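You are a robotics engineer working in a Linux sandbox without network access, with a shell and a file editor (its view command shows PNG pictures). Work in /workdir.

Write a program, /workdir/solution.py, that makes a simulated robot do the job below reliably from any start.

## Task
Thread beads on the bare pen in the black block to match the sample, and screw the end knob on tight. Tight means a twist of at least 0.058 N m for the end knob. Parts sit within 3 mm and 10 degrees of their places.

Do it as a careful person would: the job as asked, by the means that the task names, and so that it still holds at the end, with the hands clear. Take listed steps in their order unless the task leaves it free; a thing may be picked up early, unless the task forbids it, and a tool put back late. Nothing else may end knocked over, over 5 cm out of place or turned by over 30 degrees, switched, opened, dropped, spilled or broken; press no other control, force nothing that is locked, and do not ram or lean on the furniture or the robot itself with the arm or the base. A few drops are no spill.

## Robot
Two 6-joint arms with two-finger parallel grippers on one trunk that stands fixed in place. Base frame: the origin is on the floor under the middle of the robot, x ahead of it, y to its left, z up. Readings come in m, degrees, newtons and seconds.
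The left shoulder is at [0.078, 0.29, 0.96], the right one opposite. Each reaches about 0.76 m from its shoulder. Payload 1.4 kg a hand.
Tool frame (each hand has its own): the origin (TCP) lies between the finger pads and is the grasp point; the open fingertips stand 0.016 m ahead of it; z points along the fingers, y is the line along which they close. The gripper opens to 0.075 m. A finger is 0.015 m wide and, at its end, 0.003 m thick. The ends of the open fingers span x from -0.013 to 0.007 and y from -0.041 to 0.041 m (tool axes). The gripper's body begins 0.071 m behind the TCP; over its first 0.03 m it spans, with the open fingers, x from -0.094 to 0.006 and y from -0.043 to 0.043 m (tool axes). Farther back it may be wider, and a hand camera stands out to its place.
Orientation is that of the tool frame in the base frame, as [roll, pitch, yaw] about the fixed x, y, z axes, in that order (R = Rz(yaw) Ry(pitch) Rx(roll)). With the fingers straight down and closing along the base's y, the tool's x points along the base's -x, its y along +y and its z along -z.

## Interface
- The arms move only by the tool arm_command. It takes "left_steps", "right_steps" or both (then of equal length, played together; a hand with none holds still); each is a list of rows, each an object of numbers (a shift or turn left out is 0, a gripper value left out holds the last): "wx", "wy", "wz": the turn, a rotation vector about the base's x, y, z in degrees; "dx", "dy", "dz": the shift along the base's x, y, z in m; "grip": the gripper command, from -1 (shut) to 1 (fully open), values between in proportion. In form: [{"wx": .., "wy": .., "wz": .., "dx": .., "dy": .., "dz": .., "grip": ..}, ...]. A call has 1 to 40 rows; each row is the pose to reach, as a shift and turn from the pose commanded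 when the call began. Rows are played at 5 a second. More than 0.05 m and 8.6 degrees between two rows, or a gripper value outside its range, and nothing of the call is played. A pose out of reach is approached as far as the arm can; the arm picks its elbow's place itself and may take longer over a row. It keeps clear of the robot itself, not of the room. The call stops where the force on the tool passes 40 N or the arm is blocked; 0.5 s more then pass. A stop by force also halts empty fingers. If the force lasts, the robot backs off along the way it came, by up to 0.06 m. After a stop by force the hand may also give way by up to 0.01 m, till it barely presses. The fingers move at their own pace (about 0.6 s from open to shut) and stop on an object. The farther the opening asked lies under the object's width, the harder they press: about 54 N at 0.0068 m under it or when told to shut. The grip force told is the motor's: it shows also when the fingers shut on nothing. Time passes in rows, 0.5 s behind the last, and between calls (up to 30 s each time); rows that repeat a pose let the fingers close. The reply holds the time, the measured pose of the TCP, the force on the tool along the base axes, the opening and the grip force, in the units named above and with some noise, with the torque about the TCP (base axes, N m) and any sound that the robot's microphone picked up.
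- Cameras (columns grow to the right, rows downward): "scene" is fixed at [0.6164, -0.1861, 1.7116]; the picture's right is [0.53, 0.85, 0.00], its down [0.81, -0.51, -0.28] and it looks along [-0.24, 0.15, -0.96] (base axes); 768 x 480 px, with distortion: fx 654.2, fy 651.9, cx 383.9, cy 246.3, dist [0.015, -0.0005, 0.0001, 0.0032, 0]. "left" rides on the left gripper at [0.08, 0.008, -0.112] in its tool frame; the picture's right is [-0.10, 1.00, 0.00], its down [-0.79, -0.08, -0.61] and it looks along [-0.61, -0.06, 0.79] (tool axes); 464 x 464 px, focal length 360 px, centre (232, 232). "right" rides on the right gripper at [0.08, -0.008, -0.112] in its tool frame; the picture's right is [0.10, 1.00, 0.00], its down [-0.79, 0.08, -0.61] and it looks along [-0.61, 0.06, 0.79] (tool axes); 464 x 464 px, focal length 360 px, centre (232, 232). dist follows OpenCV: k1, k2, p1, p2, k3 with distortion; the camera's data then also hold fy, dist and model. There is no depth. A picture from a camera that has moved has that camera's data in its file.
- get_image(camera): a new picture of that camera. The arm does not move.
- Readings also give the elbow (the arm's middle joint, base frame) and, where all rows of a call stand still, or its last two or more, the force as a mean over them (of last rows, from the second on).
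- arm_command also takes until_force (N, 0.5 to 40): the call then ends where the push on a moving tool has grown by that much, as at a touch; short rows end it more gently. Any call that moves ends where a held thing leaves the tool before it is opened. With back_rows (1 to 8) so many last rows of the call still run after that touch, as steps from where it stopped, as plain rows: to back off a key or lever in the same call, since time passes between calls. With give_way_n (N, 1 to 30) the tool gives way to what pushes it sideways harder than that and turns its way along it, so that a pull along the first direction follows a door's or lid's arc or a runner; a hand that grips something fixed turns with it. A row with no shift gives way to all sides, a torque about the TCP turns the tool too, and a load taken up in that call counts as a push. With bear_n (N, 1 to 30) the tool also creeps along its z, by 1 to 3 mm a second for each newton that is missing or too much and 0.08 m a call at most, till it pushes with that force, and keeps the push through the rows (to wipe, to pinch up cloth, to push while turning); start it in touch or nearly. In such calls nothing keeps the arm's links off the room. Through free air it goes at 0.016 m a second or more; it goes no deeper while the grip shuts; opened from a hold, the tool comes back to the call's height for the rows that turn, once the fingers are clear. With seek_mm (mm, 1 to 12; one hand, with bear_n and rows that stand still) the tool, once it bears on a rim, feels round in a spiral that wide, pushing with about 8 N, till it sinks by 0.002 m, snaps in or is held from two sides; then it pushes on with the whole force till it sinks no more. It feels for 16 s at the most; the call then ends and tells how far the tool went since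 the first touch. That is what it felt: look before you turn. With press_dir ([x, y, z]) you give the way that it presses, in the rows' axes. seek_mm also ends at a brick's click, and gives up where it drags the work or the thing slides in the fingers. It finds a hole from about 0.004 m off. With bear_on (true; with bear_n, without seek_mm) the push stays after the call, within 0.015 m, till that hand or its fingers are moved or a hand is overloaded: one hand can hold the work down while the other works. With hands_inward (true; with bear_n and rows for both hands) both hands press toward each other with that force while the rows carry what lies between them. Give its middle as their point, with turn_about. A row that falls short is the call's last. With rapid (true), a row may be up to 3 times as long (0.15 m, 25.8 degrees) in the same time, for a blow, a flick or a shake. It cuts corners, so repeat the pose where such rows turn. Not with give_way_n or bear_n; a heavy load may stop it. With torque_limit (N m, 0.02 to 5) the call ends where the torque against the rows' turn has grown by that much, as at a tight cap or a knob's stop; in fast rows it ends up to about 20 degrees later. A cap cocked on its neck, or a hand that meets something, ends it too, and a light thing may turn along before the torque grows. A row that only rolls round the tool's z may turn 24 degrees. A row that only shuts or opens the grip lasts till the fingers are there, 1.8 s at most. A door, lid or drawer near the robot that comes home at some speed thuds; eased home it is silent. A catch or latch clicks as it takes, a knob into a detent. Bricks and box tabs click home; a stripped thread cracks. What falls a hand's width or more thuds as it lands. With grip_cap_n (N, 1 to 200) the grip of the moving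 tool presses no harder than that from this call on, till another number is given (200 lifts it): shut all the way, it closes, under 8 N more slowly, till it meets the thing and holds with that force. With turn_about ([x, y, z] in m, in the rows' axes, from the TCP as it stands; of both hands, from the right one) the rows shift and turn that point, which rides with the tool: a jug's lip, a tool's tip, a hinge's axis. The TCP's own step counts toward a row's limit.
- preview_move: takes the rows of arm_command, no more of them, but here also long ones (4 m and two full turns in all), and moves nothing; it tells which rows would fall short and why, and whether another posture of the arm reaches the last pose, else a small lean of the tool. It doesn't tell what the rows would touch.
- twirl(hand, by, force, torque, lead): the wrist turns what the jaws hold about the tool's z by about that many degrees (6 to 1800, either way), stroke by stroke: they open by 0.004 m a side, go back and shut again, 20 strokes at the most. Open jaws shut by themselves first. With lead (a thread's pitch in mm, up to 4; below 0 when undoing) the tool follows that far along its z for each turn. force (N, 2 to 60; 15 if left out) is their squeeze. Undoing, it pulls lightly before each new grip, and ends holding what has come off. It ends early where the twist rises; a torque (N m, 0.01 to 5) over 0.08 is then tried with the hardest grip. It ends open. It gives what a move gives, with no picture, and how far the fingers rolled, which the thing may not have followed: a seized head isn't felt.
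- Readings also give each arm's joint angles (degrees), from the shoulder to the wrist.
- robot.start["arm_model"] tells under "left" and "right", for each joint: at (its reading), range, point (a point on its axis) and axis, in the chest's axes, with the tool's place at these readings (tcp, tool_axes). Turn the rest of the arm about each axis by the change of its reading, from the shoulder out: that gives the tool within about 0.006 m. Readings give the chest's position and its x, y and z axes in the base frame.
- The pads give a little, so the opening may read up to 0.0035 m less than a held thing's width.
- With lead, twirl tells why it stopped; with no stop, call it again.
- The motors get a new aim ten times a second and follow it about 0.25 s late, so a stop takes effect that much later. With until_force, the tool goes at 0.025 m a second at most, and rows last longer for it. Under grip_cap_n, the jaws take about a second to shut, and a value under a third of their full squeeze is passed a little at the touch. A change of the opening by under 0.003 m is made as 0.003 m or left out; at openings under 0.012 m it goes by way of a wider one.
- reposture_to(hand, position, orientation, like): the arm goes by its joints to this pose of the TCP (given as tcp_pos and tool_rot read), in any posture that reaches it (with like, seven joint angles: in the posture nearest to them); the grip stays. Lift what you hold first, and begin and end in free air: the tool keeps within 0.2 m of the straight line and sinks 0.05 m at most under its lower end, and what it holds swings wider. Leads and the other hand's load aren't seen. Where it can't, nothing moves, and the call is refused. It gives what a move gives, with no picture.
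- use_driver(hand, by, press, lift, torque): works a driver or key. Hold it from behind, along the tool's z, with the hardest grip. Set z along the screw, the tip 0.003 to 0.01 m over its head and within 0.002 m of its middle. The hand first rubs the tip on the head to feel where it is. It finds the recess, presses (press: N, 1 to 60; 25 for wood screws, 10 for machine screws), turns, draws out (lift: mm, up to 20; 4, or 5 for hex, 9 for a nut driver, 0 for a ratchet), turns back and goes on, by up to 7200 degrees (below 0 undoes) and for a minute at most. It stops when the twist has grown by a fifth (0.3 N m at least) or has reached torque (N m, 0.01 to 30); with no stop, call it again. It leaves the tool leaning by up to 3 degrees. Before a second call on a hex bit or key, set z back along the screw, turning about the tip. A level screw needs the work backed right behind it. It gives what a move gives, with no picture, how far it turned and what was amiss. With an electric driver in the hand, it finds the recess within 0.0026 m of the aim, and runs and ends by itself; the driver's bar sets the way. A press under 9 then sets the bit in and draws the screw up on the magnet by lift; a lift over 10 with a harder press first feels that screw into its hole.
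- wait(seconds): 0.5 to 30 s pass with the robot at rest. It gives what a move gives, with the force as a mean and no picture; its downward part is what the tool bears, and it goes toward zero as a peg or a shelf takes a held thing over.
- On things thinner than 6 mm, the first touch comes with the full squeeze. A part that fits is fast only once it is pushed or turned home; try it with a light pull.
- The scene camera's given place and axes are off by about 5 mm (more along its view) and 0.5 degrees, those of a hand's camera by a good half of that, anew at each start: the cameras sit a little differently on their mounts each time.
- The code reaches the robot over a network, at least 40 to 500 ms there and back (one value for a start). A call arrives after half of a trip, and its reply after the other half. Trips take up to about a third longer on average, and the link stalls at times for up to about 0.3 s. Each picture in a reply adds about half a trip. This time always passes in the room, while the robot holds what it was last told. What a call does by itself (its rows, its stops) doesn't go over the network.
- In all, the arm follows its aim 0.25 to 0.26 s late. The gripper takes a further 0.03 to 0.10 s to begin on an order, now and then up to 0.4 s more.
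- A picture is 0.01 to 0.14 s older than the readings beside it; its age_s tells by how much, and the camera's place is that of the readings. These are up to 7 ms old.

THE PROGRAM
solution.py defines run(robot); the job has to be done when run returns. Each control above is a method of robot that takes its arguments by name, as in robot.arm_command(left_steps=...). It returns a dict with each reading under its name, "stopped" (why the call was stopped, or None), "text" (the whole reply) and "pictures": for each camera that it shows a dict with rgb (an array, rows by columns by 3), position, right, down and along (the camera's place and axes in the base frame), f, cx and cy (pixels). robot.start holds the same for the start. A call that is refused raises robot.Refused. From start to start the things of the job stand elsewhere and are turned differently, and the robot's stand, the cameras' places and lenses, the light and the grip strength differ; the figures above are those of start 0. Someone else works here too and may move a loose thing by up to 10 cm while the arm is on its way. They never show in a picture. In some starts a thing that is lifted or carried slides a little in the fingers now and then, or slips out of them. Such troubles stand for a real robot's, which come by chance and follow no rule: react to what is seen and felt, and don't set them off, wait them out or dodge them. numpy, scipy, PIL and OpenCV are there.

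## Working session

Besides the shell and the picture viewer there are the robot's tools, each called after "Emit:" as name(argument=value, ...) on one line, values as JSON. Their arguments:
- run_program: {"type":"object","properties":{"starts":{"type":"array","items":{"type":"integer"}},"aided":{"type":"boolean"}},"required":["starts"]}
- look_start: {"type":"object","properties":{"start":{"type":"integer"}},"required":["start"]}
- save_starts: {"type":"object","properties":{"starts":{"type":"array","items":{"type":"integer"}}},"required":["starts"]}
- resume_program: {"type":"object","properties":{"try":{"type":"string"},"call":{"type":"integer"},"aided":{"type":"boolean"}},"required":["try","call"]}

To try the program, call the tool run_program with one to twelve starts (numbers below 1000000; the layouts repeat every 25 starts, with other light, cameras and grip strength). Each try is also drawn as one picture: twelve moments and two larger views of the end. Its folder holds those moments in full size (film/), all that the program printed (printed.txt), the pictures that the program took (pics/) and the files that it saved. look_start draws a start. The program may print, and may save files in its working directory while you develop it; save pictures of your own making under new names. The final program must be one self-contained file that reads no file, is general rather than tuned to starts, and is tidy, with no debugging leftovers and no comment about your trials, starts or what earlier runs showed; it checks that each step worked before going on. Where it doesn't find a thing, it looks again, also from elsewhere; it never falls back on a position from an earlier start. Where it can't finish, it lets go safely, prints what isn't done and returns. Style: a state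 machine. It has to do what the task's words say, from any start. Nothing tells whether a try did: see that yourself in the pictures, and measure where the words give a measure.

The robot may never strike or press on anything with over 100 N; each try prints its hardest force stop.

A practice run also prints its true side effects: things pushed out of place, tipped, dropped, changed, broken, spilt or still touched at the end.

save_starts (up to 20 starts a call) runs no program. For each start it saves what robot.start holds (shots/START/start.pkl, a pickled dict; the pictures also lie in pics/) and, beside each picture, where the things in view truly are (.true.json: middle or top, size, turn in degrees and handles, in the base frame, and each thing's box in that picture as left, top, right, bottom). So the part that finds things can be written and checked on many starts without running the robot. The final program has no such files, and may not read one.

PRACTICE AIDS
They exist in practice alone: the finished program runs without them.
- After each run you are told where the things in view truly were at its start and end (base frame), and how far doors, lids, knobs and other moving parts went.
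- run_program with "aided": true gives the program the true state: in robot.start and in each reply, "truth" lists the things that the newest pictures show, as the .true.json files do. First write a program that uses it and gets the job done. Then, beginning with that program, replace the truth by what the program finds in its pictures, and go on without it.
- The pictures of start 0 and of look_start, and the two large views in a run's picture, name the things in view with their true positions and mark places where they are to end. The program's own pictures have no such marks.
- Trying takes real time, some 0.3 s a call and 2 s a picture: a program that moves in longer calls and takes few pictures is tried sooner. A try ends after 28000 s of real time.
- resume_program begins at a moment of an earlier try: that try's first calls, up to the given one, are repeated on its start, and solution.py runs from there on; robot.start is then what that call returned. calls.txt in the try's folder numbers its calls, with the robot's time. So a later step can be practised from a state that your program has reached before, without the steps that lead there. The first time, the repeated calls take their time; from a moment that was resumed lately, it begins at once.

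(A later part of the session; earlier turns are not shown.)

Emit:
run_program(starts=[110,111,108,112,115,124,114,116,118,122], aided=true)

```text
start 110: the program did not end by itself; ended at 1851 s after 645 calls; force stops 0; side effects: none; picture: runs/034_start110/film.png
truly, at the start (base frame, m): gold spacer bead middle [0.733, -0.039, 0.744], turned -95.0 degrees; purple round bead middle [0.38, 0.067, 0.747], turned 104.0 degrees; white faceted bead middle [0.482, 0.04, 0.745], turned -123.0 degrees; pink melon bead middle [0.469, -0.022, 0.748], turned -44.0 degrees; teal round bead middle [0.371, -0.079, 0.747], turned 6.0 degrees; gold spacer bead middle [0.661, 0.0, 0.744], turned -124.0 degrees; end knob middle [0.416, -0.056, 0.748], turned -157.0 degrees; pin board middle [0.529, -0.12, 0.747], turned -90.0 degrees; pin board middle [0.529, 0.14, 0.747], turned -90.0 degrees; blue faceted bead middle [0.555, -0.12, 0.755], turned -90.0 degrees; bare pen middle [0.561, 0.01, 0.822], turned -90.0 degrees; pen block middle [0.561, 0.01, 0.764], turned -90.0 degrees; yellow round bead middle [0.607, 0.14, 0.757], turned -90.0 degrees; sample stand middle [0.605, 0.252, 0.823], turned -51.0 degrees; sliding lid middle [0.516, 0.412, 0.749], turned 0.0 degrees
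truly, at the end (base frame, m): gold spacer bead middle [0.733, -0.02, 0.744], turned -81.0 degrees; end knob middle [0.416, -0.056, 0.748], turned -157.0 degrees; pin board middle [0.529, -0.12, 0.747], turned -90.0 degrees; blue faceted bead middle [0.555, -0.12, 0.755], turned -90.0 degrees; pen block middle [0.561, 0.01, 0.764], turned -90.0 degrees; pin board middle [0.529, 0.14, 0.747], turned -90.0 degrees
sample: gold, purple, white, pink, teal, gold, knob
the gold is on the rod
the purple is on the rod
the white is on the rod
the pink is on the rod
the teal is on the rod
pick: the fingers do not get to the part
pick: the fingers do not get to the part
pick: the fingers do not hold the gold
pick: the fingers do not get to the part
pick: the fingers do not hold the gold
pick: the fingers do not hold the gold
choose: no gold is in view and within reach
choose: no gold is in view and within reach
choose: no gold is in view and within reach
choose: no gold is in view and within reach
choose: no gold is in view and within reach

start 111: the program ran to its end; ended at 2745 s after 869 calls; force stops 0; side effects: none; picture: runs/034_start111/film.png
truly, at the start (base frame, m): gold spacer bead middle [0.682, -0.056, 0.744], turned 156.0 degrees; purple round bead middle [0.36, -0.141, 0.747], turned -87.0 degrees; white faceted bead middle [0.388, -0.069, 0.745], turned 74.0 degrees; pink melon bead middle [0.677, 0.057, 0.748], turned -72.0 degrees; teal round bead middle [0.49, -0.251, 0.747], turned 58.0 degrees; gold spacer bead middle [0.469, -0.056, 0.744], turned 72.0 degrees; end knob middle [0.44, 0.055, 0.748], turned 84.0 degrees; pin board middle [0.529, -0.12, 0.747], turned -90.0 degrees; sliding lid middle [0.516, 0.412,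 0.749], turned 0.0 degrees; blue faceted bead middle [0.555, -0.12, 0.755], turned -90.0 degrees; bare pen middle [0.561, 0.01, 0.822], turned -90.0 degrees; pen block middle [0.561, 0.01, 0.764], turned -90.0 degrees; wooden bead case middle [0.576, 0.63, 0.761], turned -90.0 degrees
truly, at the end (base frame, m): gold spacer bead middle [0.564, 0.011, 0.887], turned -173.0 degrees; purple round bead middle [0.564, 0.011, 0.835], turned -43.0 degrees; white faceted bead middle [0.564, 0.011, 0.847], turned 82.0 degrees; pink melon bead middle [0.564, 0.011, 0.86], turned -131.0 degrees; teal round bead middle [0.564, 0.011, 0.876], turned 93.0 degrees; gold spacer bead middle [0.564, 0.011, 0.824], turned 90.0 degrees; end knob middle [0.564, 0.012, 0.898], turned -148.0 degrees
sample: gold, purple, white, pink, teal, gold, knob
the gold is on the rod
pick: the purple is no longer where it was
the purple is on the rod
the white is on the rod
the pink is on the rod
the teal is on the rod
the gold is on the rod
the knob is on the rod
done: the beads match the sample and the knob is tight
calls 869 views 163 real 1935 cpu 67

start 108: the program ran to its end; ended at 2007 s after 653 calls; force stops 0; side effects: none; picture: runs/034_start108/film.png
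truly, at the start (base frame, m): gold spacer bead middle [0.33, -0.266, 0.744], turned -60.0 degrees; purple round bead middle [0.361, -0.303, 0.747], turned 173.0 degrees; white faceted bead middle [0.262, -0.255, 0.745], turned -122.0 degrees; pink melon bead middle [0.336, -0.146, 0.748], turned 110.0 degrees; teal round bead middle [0.2, -0.429, 0.747], turned 66.0 degrees; gold spacer bead middle [0.412, -0.032, 0.744], turned -76.0 degrees; end knob middle [0.286, -0.177, 0.748], turned -48.0 degrees; blue faceted bead middle [0.343, -0.371, 0.755], turned -135.0 degrees; bare pen middle [0.439, -0.284, 0.822], turned -135.0 degrees; pin board middle [0.324, -0.353, 0.747], turned -135.0 degrees; pen block middle [0.439, -0.284, 0.764], turned -135.0 degrees; pin board middle [0.508, -0.169, 0.747], turned -135.0 degrees; yellow round bead middle [0.564, -0.224, 0.757], turned -135.0 degrees
truly, at the end (base frame, m): gold spacer bead middle [0.434, -0.28, 0.887], turned -35.0 degrees; purple round bead middle [0.434, -0.28, 0.835], turned -136.0 degrees; white faceted bead middle [0.434, -0.28, 0.847], turned -3.0 degrees; pink melon bead middle [0.434, -0.28, 0.86], turned 130.0 degrees; teal round bead middle [0.434, -0.28, 0.876], turned 174.0 degrees; gold spacer bead middle [0.434, -0.279, 0.824], turned -57.0 degrees; end knob middle [0.434, -0.28, 0.898], turned 173.0 degrees
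sample: gold, purple, white, pink, teal, gold, knob
the gold is on the rod
the purple is on the rod
the white is on the rod
the pink is on the rod
the teal is on the rod
the gold is on the rod
the knob is on the rod
done: the beads match the sample and the knob is tight
calls 653 views 135 real 1580 cpu 63

start 112: the program ran to its end; ended at 6931 s after 2227 calls; force stops 0; side effects: bp block was pushed out of place; picture: runs/034_start112/film.png
truly, at the start (base frame, m): gold spacer bead middle [0.221, -0.375, 0.744], turned -118.0 degrees; purple round bead middle [0.299, -0.249, 0.747], turned -26.0 degrees; white faceted bead middle [0.357, -0.409, 0.755], turned -130.0 degrees; pink melon bead middle [0.497, -0.348, 0.748], turned 24.0 degrees; teal round bead middle [0.352, -0.289, 0.747], turned 77.0 degrees; gold spacer bead middle [0.536, -0.061, 0.744], turned -76.0 degrees; end knob middle [0.355, -0.19, 0.748], turned 61.0 degrees; blue faceted bead middle [0.343, -0.371, 0.755], turned -135.0 degrees; pin board middle [0.324, -0.353, 0.747], turned -135.0 degrees; bare pen middle [0.439, -0.284, 0.822], turned -135.0 degrees; pen block middle [0.439, -0.284, 0.764], turned -135.0 degrees; pin board middle [0.508, -0.169, 0.747], turned -135.0 degrees; yellow round bead middle [0.564, -0.224, 0.757], turned -135.0 degrees
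truly, at the end (base frame, m): gold spacer bead middle [0.435, -0.279, 0.887], turned -73.0 degrees; purple round bead middle [0.435, -0.279, 0.835], turned -76.0 degrees; white faceted bead middle [0.435, -0.279, 0.847], turned -100.0 degrees; pink melon bead middle [0.435, -0.279, 0.86], turned 37.0 degrees; teal round bead middle [0.435, -0.279, 0.876], turned 67.0 degrees; gold spacer bead middle [0.435, -0.279, 0.824], turned -85.0 degrees; end knob middle [0.435, -0.279, 0.898], turned 131.0 degrees
sample: gold, purple, white, pink, teal, gold, knob
the gold is on the rod
the purple is on the rod
the white is on the rod
the pink is on the rod
the teal is on the rod
the gold is on the rod
the knob is on the rod
screw: the knob does not get tight
screw: the knob does not get tight
screw: the knob does not get tight
screw: the knob does not get tight
done: the beads match the sample and the knob is tight
calls 2227 views 316 real 4282 cpu 96

start 115: the program ran to its end; ended at 2226 s after 754 calls; force stops 0; side effects: none; picture: runs/034_start115/film.png
truly, at the start (base frame, m): gold spacer bead middle [0.222, -0.398, 0.744], turned 16.0 degrees; purple round bead middle [0.551, -0.291, 0.747], turned -154.0 degrees; white faceted bead middle [0.307, -0.207, 0.745], turned 103.0 degrees; pink melon bead middle [0.371, -0.24, 0.748], turned -25.0 degrees; teal round bead middle [0.386, -0.329, 0.747], turned -18.0 degrees; gold spacer bead middle [0.474, -0.375, 0.744], turned 161.0 degrees; end knob middle [0.513, -0.044, 0.748], turned 65.0 degrees; blue faceted bead middle [0.343, -0.371, 0.755], turned -135.0 degrees; pin board middle [0.325, -0.353, 0.747], turned -135.0 degrees; bare pen middle [0.439, -0.284, 0.822],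 turned -135.0 degrees; pen block middle [0.439, -0.284, 0.764], turned -135.0 degrees; pin board middle [0.508, -0.169, 0.747], turned -135.0 degrees; yellow round bead middle [0.564, -0.224, 0.757], turned -135.0 degrees
truly, at the end (base frame, m): gold spacer bead middle [0.437, -0.282, 0.887], turned 153.0 degrees; purple round bead middle [0.437, -0.281, 0.835], turned -130.0 degrees; white faceted bead middle [0.437, -0.282, 0.847], turned 93.0 degrees; pink melon bead middle [0.437, -0.282, 0.86], turned 29.0 degrees; teal round bead middle [0.437, -0.282, 0.876], turned 20.0 degrees; gold spacer bead middle [0.437, -0.281, 0.824], turned -152.0 degrees; end knob middle [0.437, -0.282, 0.898], turned -70.0 degrees
sample: gold, purple, white, pink, teal, gold, knob
the gold is on the rod
the purple is on the rod
the white is on the rod
pick: the pink is no longer where it was
the pink is on the rod
the teal is on the rod
the gold is on the rod
the knob is on the rod
done: the beads match the sample and the knob is tight
calls 754 views 150 real 1687 cpu 64

start 124: the program ran to its end; ended at 4758 s after 1492 calls; force stops 0; side effects: bp block was pushed out of place; picture: runs/034_start124/film.png
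truly, at the start (base frame, m): gold spacer bead middle [0.362, -0.092, 0.744], turned 177.0 degrees; purple round bead middle [0.365, -0.306, 0.747], turned 129.0 degrees; white faceted bead middle [0.41, -0.448, 0.745], turned 149.0 degrees; pink melon bead middle [0.228, -0.21, 0.748], turned 70.0 degrees; teal round bead middle [0.293, -0.173, 0.747], turned 64.0 degrees; gold spacer bead middle [0.361, -0.163, 0.744], turned -169.0 degrees; end knob middle [0.402, -0.198, 0.748], turned 53.0 degrees; blue faceted bead middle [0.343, -0.371, 0.755], turned -135.0 degrees; pin board middle [0.325, -0.353, 0.747], turned -135.0 degrees; bare pen middle [0.439, -0.284, 0.822], turned -135.0 degrees; pen block middle [0.439, -0.284, 0.764], turned -135.0 degrees; pin board middle [0.508, -0.169, 0.747], turned -135.0 degrees; yellow round bead middle [0.564, -0.224, 0.757], turned -135.0 degrees
truly, at the end (base frame, m): gold spacer bead middle [0.439, -0.275, 0.887], turned 164.0 degrees; purple round bead middle [0.439, -0.274, 0.835], turned 164.0 degrees; white faceted bead middle [0.439, -0.274, 0.847], turned -127.0 degrees; pink melon bead middle [0.439, -0.275, 0.86], turned -8.0 degrees; teal round bead middle [0.439, -0.275, 0.876], turned 32.0 degrees; gold spacer bead middle [0.439, -0.274, 0.824], turned -155.0 degrees; end knob middle [0.439, -0.275, 0.898], turned -134.0 degrees
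sample: gold, purple, white, pink, teal, gold, knob
the gold is on the rod
the purple is on the rod
the white is on the rod
the pink is on the rod
the teal is on the rod
the gold is on the rod
the knob is on the rod
screw: the knob does not get tight
screw: the knob does not get tight
the purple does not show in its place
not done: tightening
calls 1492 views 231 real 3078 cpu 81

start 114: the program ran to its end; ended at 2115 s after 681 calls; force stops 0; side effects: none; picture: runs/034_start114/film.png
truly, at the start (base frame, m): gold spacer bead middle [0.416, 0.077, 0.744], turned -61.0 degrees; purple round bead middle [0.332, 0.029, 0.747], turned -67.0 degrees; white faceted bead middle [0.616, 0.015, 0.745], turned 6.0 degrees; pink melon bead middle [0.342, -0.056, 0.748], turned -136.0 degrees; teal round bead middle [0.376, 0.057, 0.747], turned -34.0 degrees; gold spacer bead middle [0.3, -0.09, 0.744], turned 33.0 degrees; end knob middle [0.463, -0.068, 0.748], turned -118.0 degrees; pin board middle [0.429, 0.14, 0.747], turned -90.0 degrees; bare pen middle [0.461, 0.01, 0.822], turned -90.0 degrees; pen block middle [0.461, 0.01, 0.764], turned -90.0 degrees; pin board middle [0.429, -0.12, 0.747], turned -90.0 degrees; yellow round bead middle [0.507, 0.14, 0.757], turned -90.0 degrees; blue faceted bead middle [0.455, -0.12, 0.755], turned -90.0 degrees; sample stand middle [0.599, 0.208, 0.823], turned -66.0 degrees; sliding lid middle [0.416, 0.412, 0.749], turned 0.0 degrees
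truly, at the end (base frame, m): gold spacer bead middle [0.459, 0.012, 0.824], turned -98.0 degrees; purple round bead middle [0.459, 0.012, 0.835], turned -73.0 degrees; white faceted bead middle [0.46, 0.012, 0.847], turned -38.0 degrees; pink melon bead middle [0.46, 0.012, 0.86], turned -133.0 degrees; teal round bead middle [0.459, 0.012, 0.876], turned -41.0 degrees; gold spacer bead middle [0.46, 0.012, 0.887], turned 19.0 degrees; end knob middle [0.46, 0.012, 0.898], turned 115.0 degrees
sample: gold, purple, white, pink, teal, gold, knob
the gold is on the rod
the purple is on the rod
the white is on the rod
the pink is on the rod
the teal is on the rod
the gold is on the rod
the knob is on the rod
done: the beads match the sample and the knob is tight
calls 681 views 139 real 1585 cpu 66

start 116: the program ran to its end; ended at 2016 s after 692 calls; force stops 0; side effects: none; picture: runs/034_start116/film.png
truly, at the start (base frame, m): gold spacer bead middle [0.341, -0.453, 0.744], turned 149.0 degrees; purple round bead middle [0.388, -0.083, 0.747], turned 160.0 degrees; white faceted bead middle [0.262, -0.203, 0.745], turned 21.0 degrees; pink melon bead middle [0.53, -0.315, 0.748], turned 20.0 degrees; teal round bead middle [0.474, -0.371, 0.747], turned 17.0 degrees; gold spacer bead middle [0.56, -0.061, 0.744], turned -46.0 degrees; end knob middle [0.378, -0.177, 0.748], turned -179.0 degrees; blue faceted bead middle [0.343, -0.371, 0.755], turned -135.0 degrees; pin board middle [0.325, -0.353, 0.747], turned -135.0 degrees; bare pen middle [0.439, -0.284, 0.822], turned -135.0 degrees; pen block middle [0.439, -0.284, 0.764], turned -135.0 degrees; yellow round bead middle [0.564, -0.224, 0.757], turned -135.0 degrees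; pin board middle [0.508, -0.169, 0.747], turned -135.0 degrees
truly, at the end (base frame, m): gold spacer bead middle [0.443, -0.276, 0.887], turned -138.0 degrees; purple round bead middle [0.443, -0.275, 0.835], turned 176.0 degrees; white faceted bead middle [0.443, -0.276, 0.847], turned -6.0 degrees; pink melon bead middle [0.443, -0.276, 0.86], turned 58.0 degrees; teal round bead middle [0.443, -0.276, 0.876], turned 54.0 degrees; gold spacer bead middle [0.443, -0.275, 0.824], turned -20.0 degrees; end knob middle [0.443, -0.276, 0.898], turned 66.0 degrees
sample: gold, purple, white, pink, teal, gold, knob
the gold is on the rod
the purple is on the rod
the white is on the rod
the pink is on the rod
the teal is on the rod
the gold is on the rod
the knob is on the rod
the gold does not show in its place
the white does not show in its place
not done: tightening
calls 692 views 137 real 1585 cpu 67

start 118: the program ran to its end; ended at 2087 s after 695 calls; force stops 0; side effects: none; picture: runs/034_start118/film.png
truly, at the start (base frame, m): gold spacer bead middle [0.251, 0.059, 0.744], turned -167.0 degrees; purple round bead middle [0.313, 0.276, 0.747], turned 62.0 degrees; white faceted bead middle [0.325, -0.019, 0.745], turned 130.0 degrees; pink melon bead middle [0.379, 0.215, 0.748], turned -34.0 degrees; teal round bead middle [0.329, 0.024, 0.747], turned 31.0 degrees; gold spacer bead middle [0.358, -0.073, 0.744], turned -4.0 degrees; end knob middle [0.264, -0.043, 0.748], turned 151.0 degrees; pin board middle [0.429, 0.14, 0.747], turned -90.0 degrees; pin board middle [0.429, -0.12, 0.747], turned -90.0 degrees; bare pen middle [0.461, 0.01, 0.822], turned -90.0 degrees; blue faceted bead middle [0.455, -0.12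, 0.755], turned -90.0 degrees; pen block middle [0.461, 0.01, 0.764], turned -90.0 degrees; sample stand middle [0.47, 0.264, 0.823], turned -56.0 degrees; yellow round bead middle [0.507, 0.14, 0.757], turned -90.0 degrees; sliding lid middle [0.416, 0.412, 0.749], turned 0.0 degrees
truly, at the end (base frame, m): gold spacer bead middle [0.462, 0.015, 0.887], turned 157.0 degrees; purple round bead middle [0.462, 0.015, 0.835], turned 35.0 degrees; white faceted bead middle [0.462, 0.015, 0.847], turned 117.0 degrees; pink melon bead middle [0.462, 0.015, 0.86], turned -55.0 degrees; teal round bead middle [0.462, 0.015, 0.876], turned 16.0 degrees; gold spacer bead middle [0.462, 0.015, 0.824], turned -24.0 degrees; end knob middle [0.462, 0.016, 0.898], turned 23.0 degrees
sample: gold, purple, white, pink, teal, gold, knob
the gold is on the rod
the purple is on the rod
the white is on the rod
the pink is on the rod
the teal is on the rod
the gold is on the rod
the knob is on the rod
done: the beads match the sample and the knob is tight
calls 695 views 144 real 1558 cpu 65

start 122: the program ran to its end; ended at 2008 s after 740 calls; force stops 0; side effects: none; picture: runs/034_start122/film.png
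truly, at the start (base frame, m): gold spacer bead middle [0.324, -0.051, 0.744], turned -6.0 degrees; purple round bead middle [0.335, -0.206, 0.747], turned 160.0 degrees; white faceted bead middle [0.63, -0.024, 0.745], turned -167.0 degrees; pink melon bead middle [0.448, 0.083, 0.748], turned 177.0 degrees; teal round bead middle [0.613, -0.201, 0.747], turned 67.0 degrees; gold spacer bead middle [0.323, -0.001, 0.744], turned -48.0 degrees; end knob middle [0.272, -0.188, 0.748], turned -120.0 degrees; bare pen middle [0.461, 0.01, 0.822], turned -90.0 degrees; pin board middle [0.429, -0.12, 0.747], turned -90.0 degrees; blue faceted bead middle [0.455, -0.12, 0.755], turned -90.0 degrees; pen block middle [0.461, 0.01, 0.764], turned -90.0 degrees; pin board middle [0.429, 0.14, 0.747], turned -90.0 degrees; yellow round bead middle [0.507, 0.14, 0.757], turned -90.0 degrees; sample stand middle [0.531, 0.244, 0.823], turned -85.0 degrees
truly, at the end (base frame, m): gold spacer bead middle [0.46, 0.01, 0.887], turned -5.0 degrees; purple round bead middle [0.46, 0.01, 0.835], turned 169.0 degrees; white faceted bead middle [0.46, 0.01, 0.847], turned -142.0 degrees; pink melon bead middle [0.46, 0.01, 0.86], turned -178.0 degrees; teal round bead middle [0.46, 0.01, 0.876], turned 125.0 degrees; gold spacer bead middle [0.46, 0.01, 0.824], turned -46.0 degrees; end knob middle [0.46, 0.01, 0.898], turned 117.0 degrees
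sample: gold, purple, white, pink, teal, gold, knob
the gold is on the rod
the purple is on the rod
the white is on the rod
the pink is on the rod
pick: the teal is no longer where it was
the teal is on the rod
the gold is on the rod
the knob is on the rod
done: the beads match the sample and the knob is tight
calls 740 views 147 real 1549 cpu 71
```

```bash
cd /workdir; wc -l src/*; cat src/a_head.py src/b_arm.py
```

```text
  100 src/a_head.py
  191 src/b_arm.py
  175 src/c_rig.py
  350 src/d_view.py
   74 src/e_calibrate.py
   74 src/f_ground.py
  598 src/g_job.py
 1562 total
"""Thread beads on the bare pen to match the sample, and screw the end knob on tight.

Both hand cameras first survey the table, which also calibrates the arms. Each part is then
picked under its hand's camera and lined up over the rod while the other hand watches from the
side. The knob is screwed on by swinging the hand about the rod until the block turns along.

Lengths are in metres and angles in radians. A "read" pose is what the motors report; every
other pose is a true one, in a frame whose table top lies at TABLE.
"""
from collections import Counter, namedtuple
from itertools import product

import cv2
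import numpy as np
from scipy.spatial.transform import Rotation

MM, DEG = 1e-3, np.pi / 180
UP = np.array([0.0, 0.0, 1.0])
TABLE = 0.74
CRUISE = TABLE + 0.21                      # fingertip height that clears the pen and the sample
BOARD = 10 * MM                            # a pin board's thickness
BLOCK = np.array([70, 70, 48]) * MM
COLLAR, TIP = TABLE + 80 * MM, TABLE + 158 * MM    # where the pen's rod begins and ends
ROD = 1.5 * MM                             # its radius
OPEN, AJAR = 75 * MM, 34 * MM              # gripper openings
CORNER = np.array([5, 0, 16]) * MM         # between the fingertips' corners on the camera's side, tool frame
HEEL = np.array([-6, 0, 16]) * MM          # and between their other corners


class Trouble(Exception):
    """A step did not work out."""


# ---------------------------------------------------------------- geometry

class Pose(namedtuple("Pose", "p R")):
    """A position and its axes (columns)."""

    def at(self, local):
        return self.p + np.asarray(local) @ self.R.T

    def local(self, point):
        return (np.asarray(point) - self.p) @ self.R

    def moved(self, shift):
        return Pose(self.p + shift, self.R)

    def times(self, other):
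        return Pose(self.at(other.p), self.R @ other.R)

    def inverse(self):
        return Pose(-self.p @ self.R, self.R.T)


def norm(v):
    return np.linalg.norm(v, axis=-1)


def unit(v):
    return v / np.linalg.norm(v, axis=-1, keepdims=True)


def flat(v):
    return v * np.array([1.0, 1.0, 0.0])


def wrap(angle, period=2 * np.pi):
    return (angle + period / 2) % period - period / 2


def skew(v):
    return np.array([[0, -v[2], v[1]], [v[2], 0, -v[0]], [-v[1], v[0], 0]])


def turn(vector):
    return cv2.Rodrigues(np.asarray(vector, float))[0]


def turn_between(start, end):
    return Rotation.from_matrix(end @ start.T).as_rotvec()


def damped(matrix, wanted, damping):
    return np.linalg.solve(matrix.T @ matrix + damping * np.eye(matrix.shape[1]), matrix.T @ wanted)


def heading(azimuth):
    return np.array([np.cos(azimuth), np.sin(azimuth), 0.0])


def azimuth_of(v):
    return np.arctan2(v[1], v[0])


def hand_pose(point, azimuth, tilt, offset=CORNER, roll=0.0):
    """The pose that puts `offset` (tool frame) at `point`, fingers leaning toward `azimuth`."""
    axes = turn(UP * azimuth) @ turn([0, np.pi - tilt, 0]) @ turn(UP * roll)
    return Pose(point - axes @ offset, axes)


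# ---------------------------------------------------------------- arms

# Balls (x, y, z, radius in the tool frame) that cover the hand; a finger's y counts from its pad.
FINGER_BALLS = np.array([[3, 1.5, 14, 2], [-5, 1.5, 14, 2], [1, 3, 4, 3.5], [-9, 3, 4, 3.5],
                         [0, 5, -8, 5], [-15, 5, -8, 5], [-2, 8, -24, 8], [-23, 8, -24, 8],
                         [-7, 14, -50, 14], [-38, 14, -50, 14]]) * MM
BODY_BALLS = np.array([*product((-9, -32, -56, -79), (-28, 0, 28), [-86], [18]), (-44, 0, -130, 35),
                       (-44, 0, -175, 35), (20, 0, -135, 10), (50, 0, -127, 10), (84, 0, -117, 14)]) * MM
FINGER_END = np.array([*product((-6, 5.5), (0, 2), [16.5]), *product((-21, 2.5), (0, 8.5), [-4])]) * MM
FINGERS = 2 * len(FINGER_BALLS)
HAND = FINGERS + len(BODY_BALLS)
GAZE = np.array([-0.375, 0, 0.927])        # the middle of a hand camera's free view, tool frame


class Arm:
    """One arm: its kinematics, its calibration and its latest readings."""

    JOINTS = [0, 1, 3, 4, 5, 6]
    SQUARE = np.array([0, 0, 90, 90, 90, 0]) * DEG       # upper arm up, forearm level, hand down
    DRAG = np.array([0.3, 0.63, 0.6, 0.42, 0.35, 0.42]) * DEG       # a joint trails its aim by this
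    PLAY = -np.array([0.17, 0.03, 0.01, 0.02, 0.07, 0.04]) * DEG    # and a link its motor by this
    # Calibration: joint offsets, sag per N m, base shift, base tilt, camera turn.
    EXPECTED = np.r_[np.zeros(6), np.array([0, 0.06, 0, 0.4, 1, 1]) * DEG, np.zeros(8)]
    SPREAD = np.r_[np.array([1, 1, 1, 3, 3, 3, 0.001, 0.06, 0.04, 0.15, 0.4, 0.5]) * DEG,
                   np.array([15, 8, 8]) * MM, np.array([0.5, 1, 0.3, 0.3, 0.3]) * DEG]

    def __init__(self, name, start):
        model, chest = start["arm_model"][name], np.array(start["chest position"])
        self.name = name
        self.inward = -1 if name == "left" else 1
        self.rest = np.radians(model["at"])[self.JOINTS]
        self.limits = np.radians(model["range"])[self.JOINTS]
        self.pivots = np.array(model["point"])[self.JOINTS] + chest
        self.axes = unit(np.array(model["axis"])[self.JOINTS])
        self.tool = Pose(model["tcp"] + chest, turn(turn_between(np.eye(3), np.transpose(model["tool_axes"]))))
        pivots, _, tool = self.chain(self.SQUARE)
        wrist = np.r_[pivots[5, :2], pivots[4, 2]]
        self.base = pivots[0]
        self.links = np.diff(np.vstack([pivots[:4], wrist])[:, [2, 0]], axis=0) @ [1, 1j]
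        self.wrist = tool.local(wrist)
        self.errors = self.EXPECTED.copy()
        self.q, self.sense = self.rest, np.zeros(6)
        self.update(start)
        self.aim, self.landed = self.q, False
        self.table_colour = None
        self.given_mount = self.read.inverse().times(given_camera(start["pictures"][name]))
        self.tips = self.given_mount.local(CORNER)         # the fingertips, in the camera's frame

    def update(self, reply, aims=()):
        """Take new readings; the aims on the way there tell on which side each joint's play lies."""
        axes = Rotation.from_euler("xyz", reply[self.name + "_tool_rot"], degrees=True).as_matrix()
        self.read = Pose(np.array(reply[self.name + "_tcp_pos"]), axes)
        self.width = reply[self.name + "_gripper_width"]
        q = self.joints(self.read)
        if q is None or q[2] < 20 * DEG:
            q = np.radians(reply[self.name + "_joint angles"])[self.JOINTS]
        for aim, slack in [(aim, 2 * self.DRAG) for aim in aims] + [(q, 0)]:
            dragged = np.clip(self.q, aim - slack, aim + slack)
            self.q, self.sense = dragged, np.clip(self.sense + (dragged - self.q) / (0.17 * DEG), -1, 1)

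    def chain(self, q):
        """The joints' pivots and axes and the tool's pose at joint angles q."""
        frame, pivots, axes = Pose(np.zeros(3), np.eye(3)), [], []
        for pivot, axis, angle in zip(self.pivots, self.axes, q - self.rest):
            pivots.append(frame.at(pivot))
            axes.append(frame.R @ axis)
            step = turn(axis * angle)
            frame = frame.times(Pose(pivot - step @ pivot, step))
        return np.array(pivots), np.array(axes), frame.times(self.tool)

    def joints(self, pose):
        """The joint angles of a read pose, or None if the arm cannot stretch to it."""
        wrist = pose.at(self.wrist) - self.base
        yaw = azimuth_of(wrist)
        axes = turn(-UP * yaw) @ pose.R * [-1, 1, -1]
        pitch, swing, roll = Rotation.from_matrix(axes).as_euler("YXZ")
        shoulder, upper, fore, drop = self.links        # in the arm's plane: up + i * outward
        reach = wrist[2] + 1j * norm(wrist[:2]) - shoulder - drop * np.exp(1j * pitch)
        bend = (abs(reach) ** 2 - abs(upper) ** 2 - abs(fore) ** 2) / (2 * abs(upper) * abs(fore))
        if abs(bend) > 1:
            return None
        elbow = np.arccos(bend) - np.angle(fore / upper)
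        lift = np.angle(reach / (upper + fore * np.exp(1j * elbow)))
        side = self.inward
        return self.SQUARE + wrap(np.array([side * yaw, lift, elbow, pitch - lift - elbow, -side * swing, -side * roll]))

    def gravity(self, q):
        """The weight's torque on each joint."""
        pivots, axes, tool = self.chain(q)
        centres = np.array([(pivots[1] + pivots[2]) / 2, (pivots[2] + pivots[3]) / 2,
                            pivots[4], pivots[5], tool.at([-0.04, 0, -0.1])])
        weights = np.triu(np.tile([13.7, 9.8, 4.4, 3.9, 6.9], (6, 1)), -1)
        return np.einsum("jk,jki,ji->j", weights, np.cross(UP, centres - pivots[:, None]), axes)

    def deflection(self, load):
        return self.errors[:6] + self.errors[6:12] * load

    def footing(self):
        tilt = turn(np.r_[self.errors[15:17], 0])
        return Pose(self.base - tilt @ self.base + self.errors[12:15], tilt)

    def mount(self):
        """The camera's true pose in the tool frame."""
        axes = turn(self.errors[17:20]) @ self.given_mount.R
        return Pose(CORNER - axes @ self.tips, axes)

    def true_pose(self, q, sense=0, read=None):
        """Where the tool truly is at joint readings q; a read pose adds its finer digits."""
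        pose = self.footing().times(self.chain(q + self.deflection(self.gravity(q)) + self.PLAY * sense)[2])
        return pose if read is None else pose.times(self.chain(q)[2].inverse().times(read))

    @property
    def pose(self):
        return self.true_pose(self.q, self.sense, self.read)

    def twists(self, view):
        """How each calibration error shifts (rows 0-2) and turns (rows 3-5) a view's camera."""
        pivots, axes, _ = self.chain(view.q)
        eye = view.camera.p
        joints = np.c_[np.cross(axes, eye - pivots), axes].T
        tilt = np.r_[-skew(eye - self.base), np.eye(3)][:, :2]
        mount = np.r_[-skew(eye - view.tool.at(CORNER)), np.eye(3)] @ view.tool.R
        return np.c_[joints, joints * self.gravity(view.q), np.eye(6, 3), tilt, mount]

    def solve(self, pose, spare=4 * DEG):
        """The joint readings that give a true pose, or None if it is not well within reach."""
        q = self.joints(self.footing().inverse().times(pose))
        if q is None:
            return None
        q = q - self.deflection(self.gravity(q))
        inside = np.all((q > self.limits[:, 0] + spare) & (q < self.limits[:, 1] - spare))
        return q if inside and q[2] > 20 * DEG + spare else None

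    def change(self, shift):
        """The change of the joints that shifts the tool a little."""
        start, q = self.chain(self.q)[2], self.q
        for _ in range(3):
            pivots, axes, tool = self.chain(q)
            miss = np.r_[start.p + shift - tool.p, turn_between(tool.R, start.R)]
            q = q + damped(np.c_[np.cross(axes, tool.p - pivots), axes].T, miss, 2e-4)
        return q - self.q

    def run_up(self, q):
        """A change that moves every joint but the last, and lifts the fingertips straight up."""
        pivots, axes, tool = self.chain(q)
        levers, wrist = np.cross(axes, tool.at(CORNER) - pivots).T, np.array([-3, 3.7, 0]) * DEG
        return np.r_[damped(levers[:, :3], 22 * MM * UP - levers[:, 3:] @ wrist, 5e-4), wrist]

    def fall(self, offset):
        """How a point of the tool moves per radian of the shoulder."""
        return (self.true_pose(self.q + 0.01 * np.eye(6)[1]).at(offset) - self.true_pose(self.q).at(offset)) / 0.01

    def crossing(self, offset, height):
        """Where a point of the tool passes a height if only the shoulder turns."""
        point, fall = self.pose.at(offset), self.fall(offset)
        return point + fall * (height - point[2]) / fall[2]

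    def balls(self, q, width):
        """Balls (x, y, z, radius) that cover the arm, the fingers first."""
        pivots, axes, tool = self.chain(q + self.deflection(self.gravity(q)))
        finger = FINGER_BALLS + [0, width / 2, 0, 0]
        hand = np.vstack([finger, finger * [1, -1, 1, 1], BODY_BALLS])
        centres = np.vstack([tool.at(hand[:, :3]), tool.at(self.wrist) - 0.07 * axes[4],
                             np.linspace(pivots[3], pivots[2], 7), np.linspace(pivots[2], pivots[1], 6)[1:]])
        return np.c_[self.footing().at(centres), np.r_[hand[:, 3], np.full(len(centres) - len(hand), 0.04)]]

    def bearing(self, point):
        return azimuth_of(point - self.base)

    def distance(self, point):
        return norm(flat(point - self.base))

    def home(self, bearing=-5 * DEG):
        """A high pose near the shoulder; bearings count toward the other arm."""
        azimuth = bearing * self.inward
        return hand_pose(flat(self.base) + 0.22 * heading(azimuth) + (CRUISE + 0.06) * UP, azimuth, 15 * DEG)

    def perch(self, bearing):
        """A pose so high that the other arm can work under it."""
        azimuth = bearing * self.inward
        return hand_pose(flat(self.base) + 0.38 * heading(azimuth) + (TABLE + 0.56) * UP, azimuth, 70 * DEG)

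    def facing(self, target, azimuth, tilt, distance):
        """A pose whose camera sees a target from a distance, just past the fingertips."""
        return hand_pose(target, azimuth, tilt, offset=self.given_mount.p + distance * GAZE)


def given_camera(picture):
    return Pose(np.array(picture["position"]), np.c_[picture["right"], picture["down"], picture["along"]])
```

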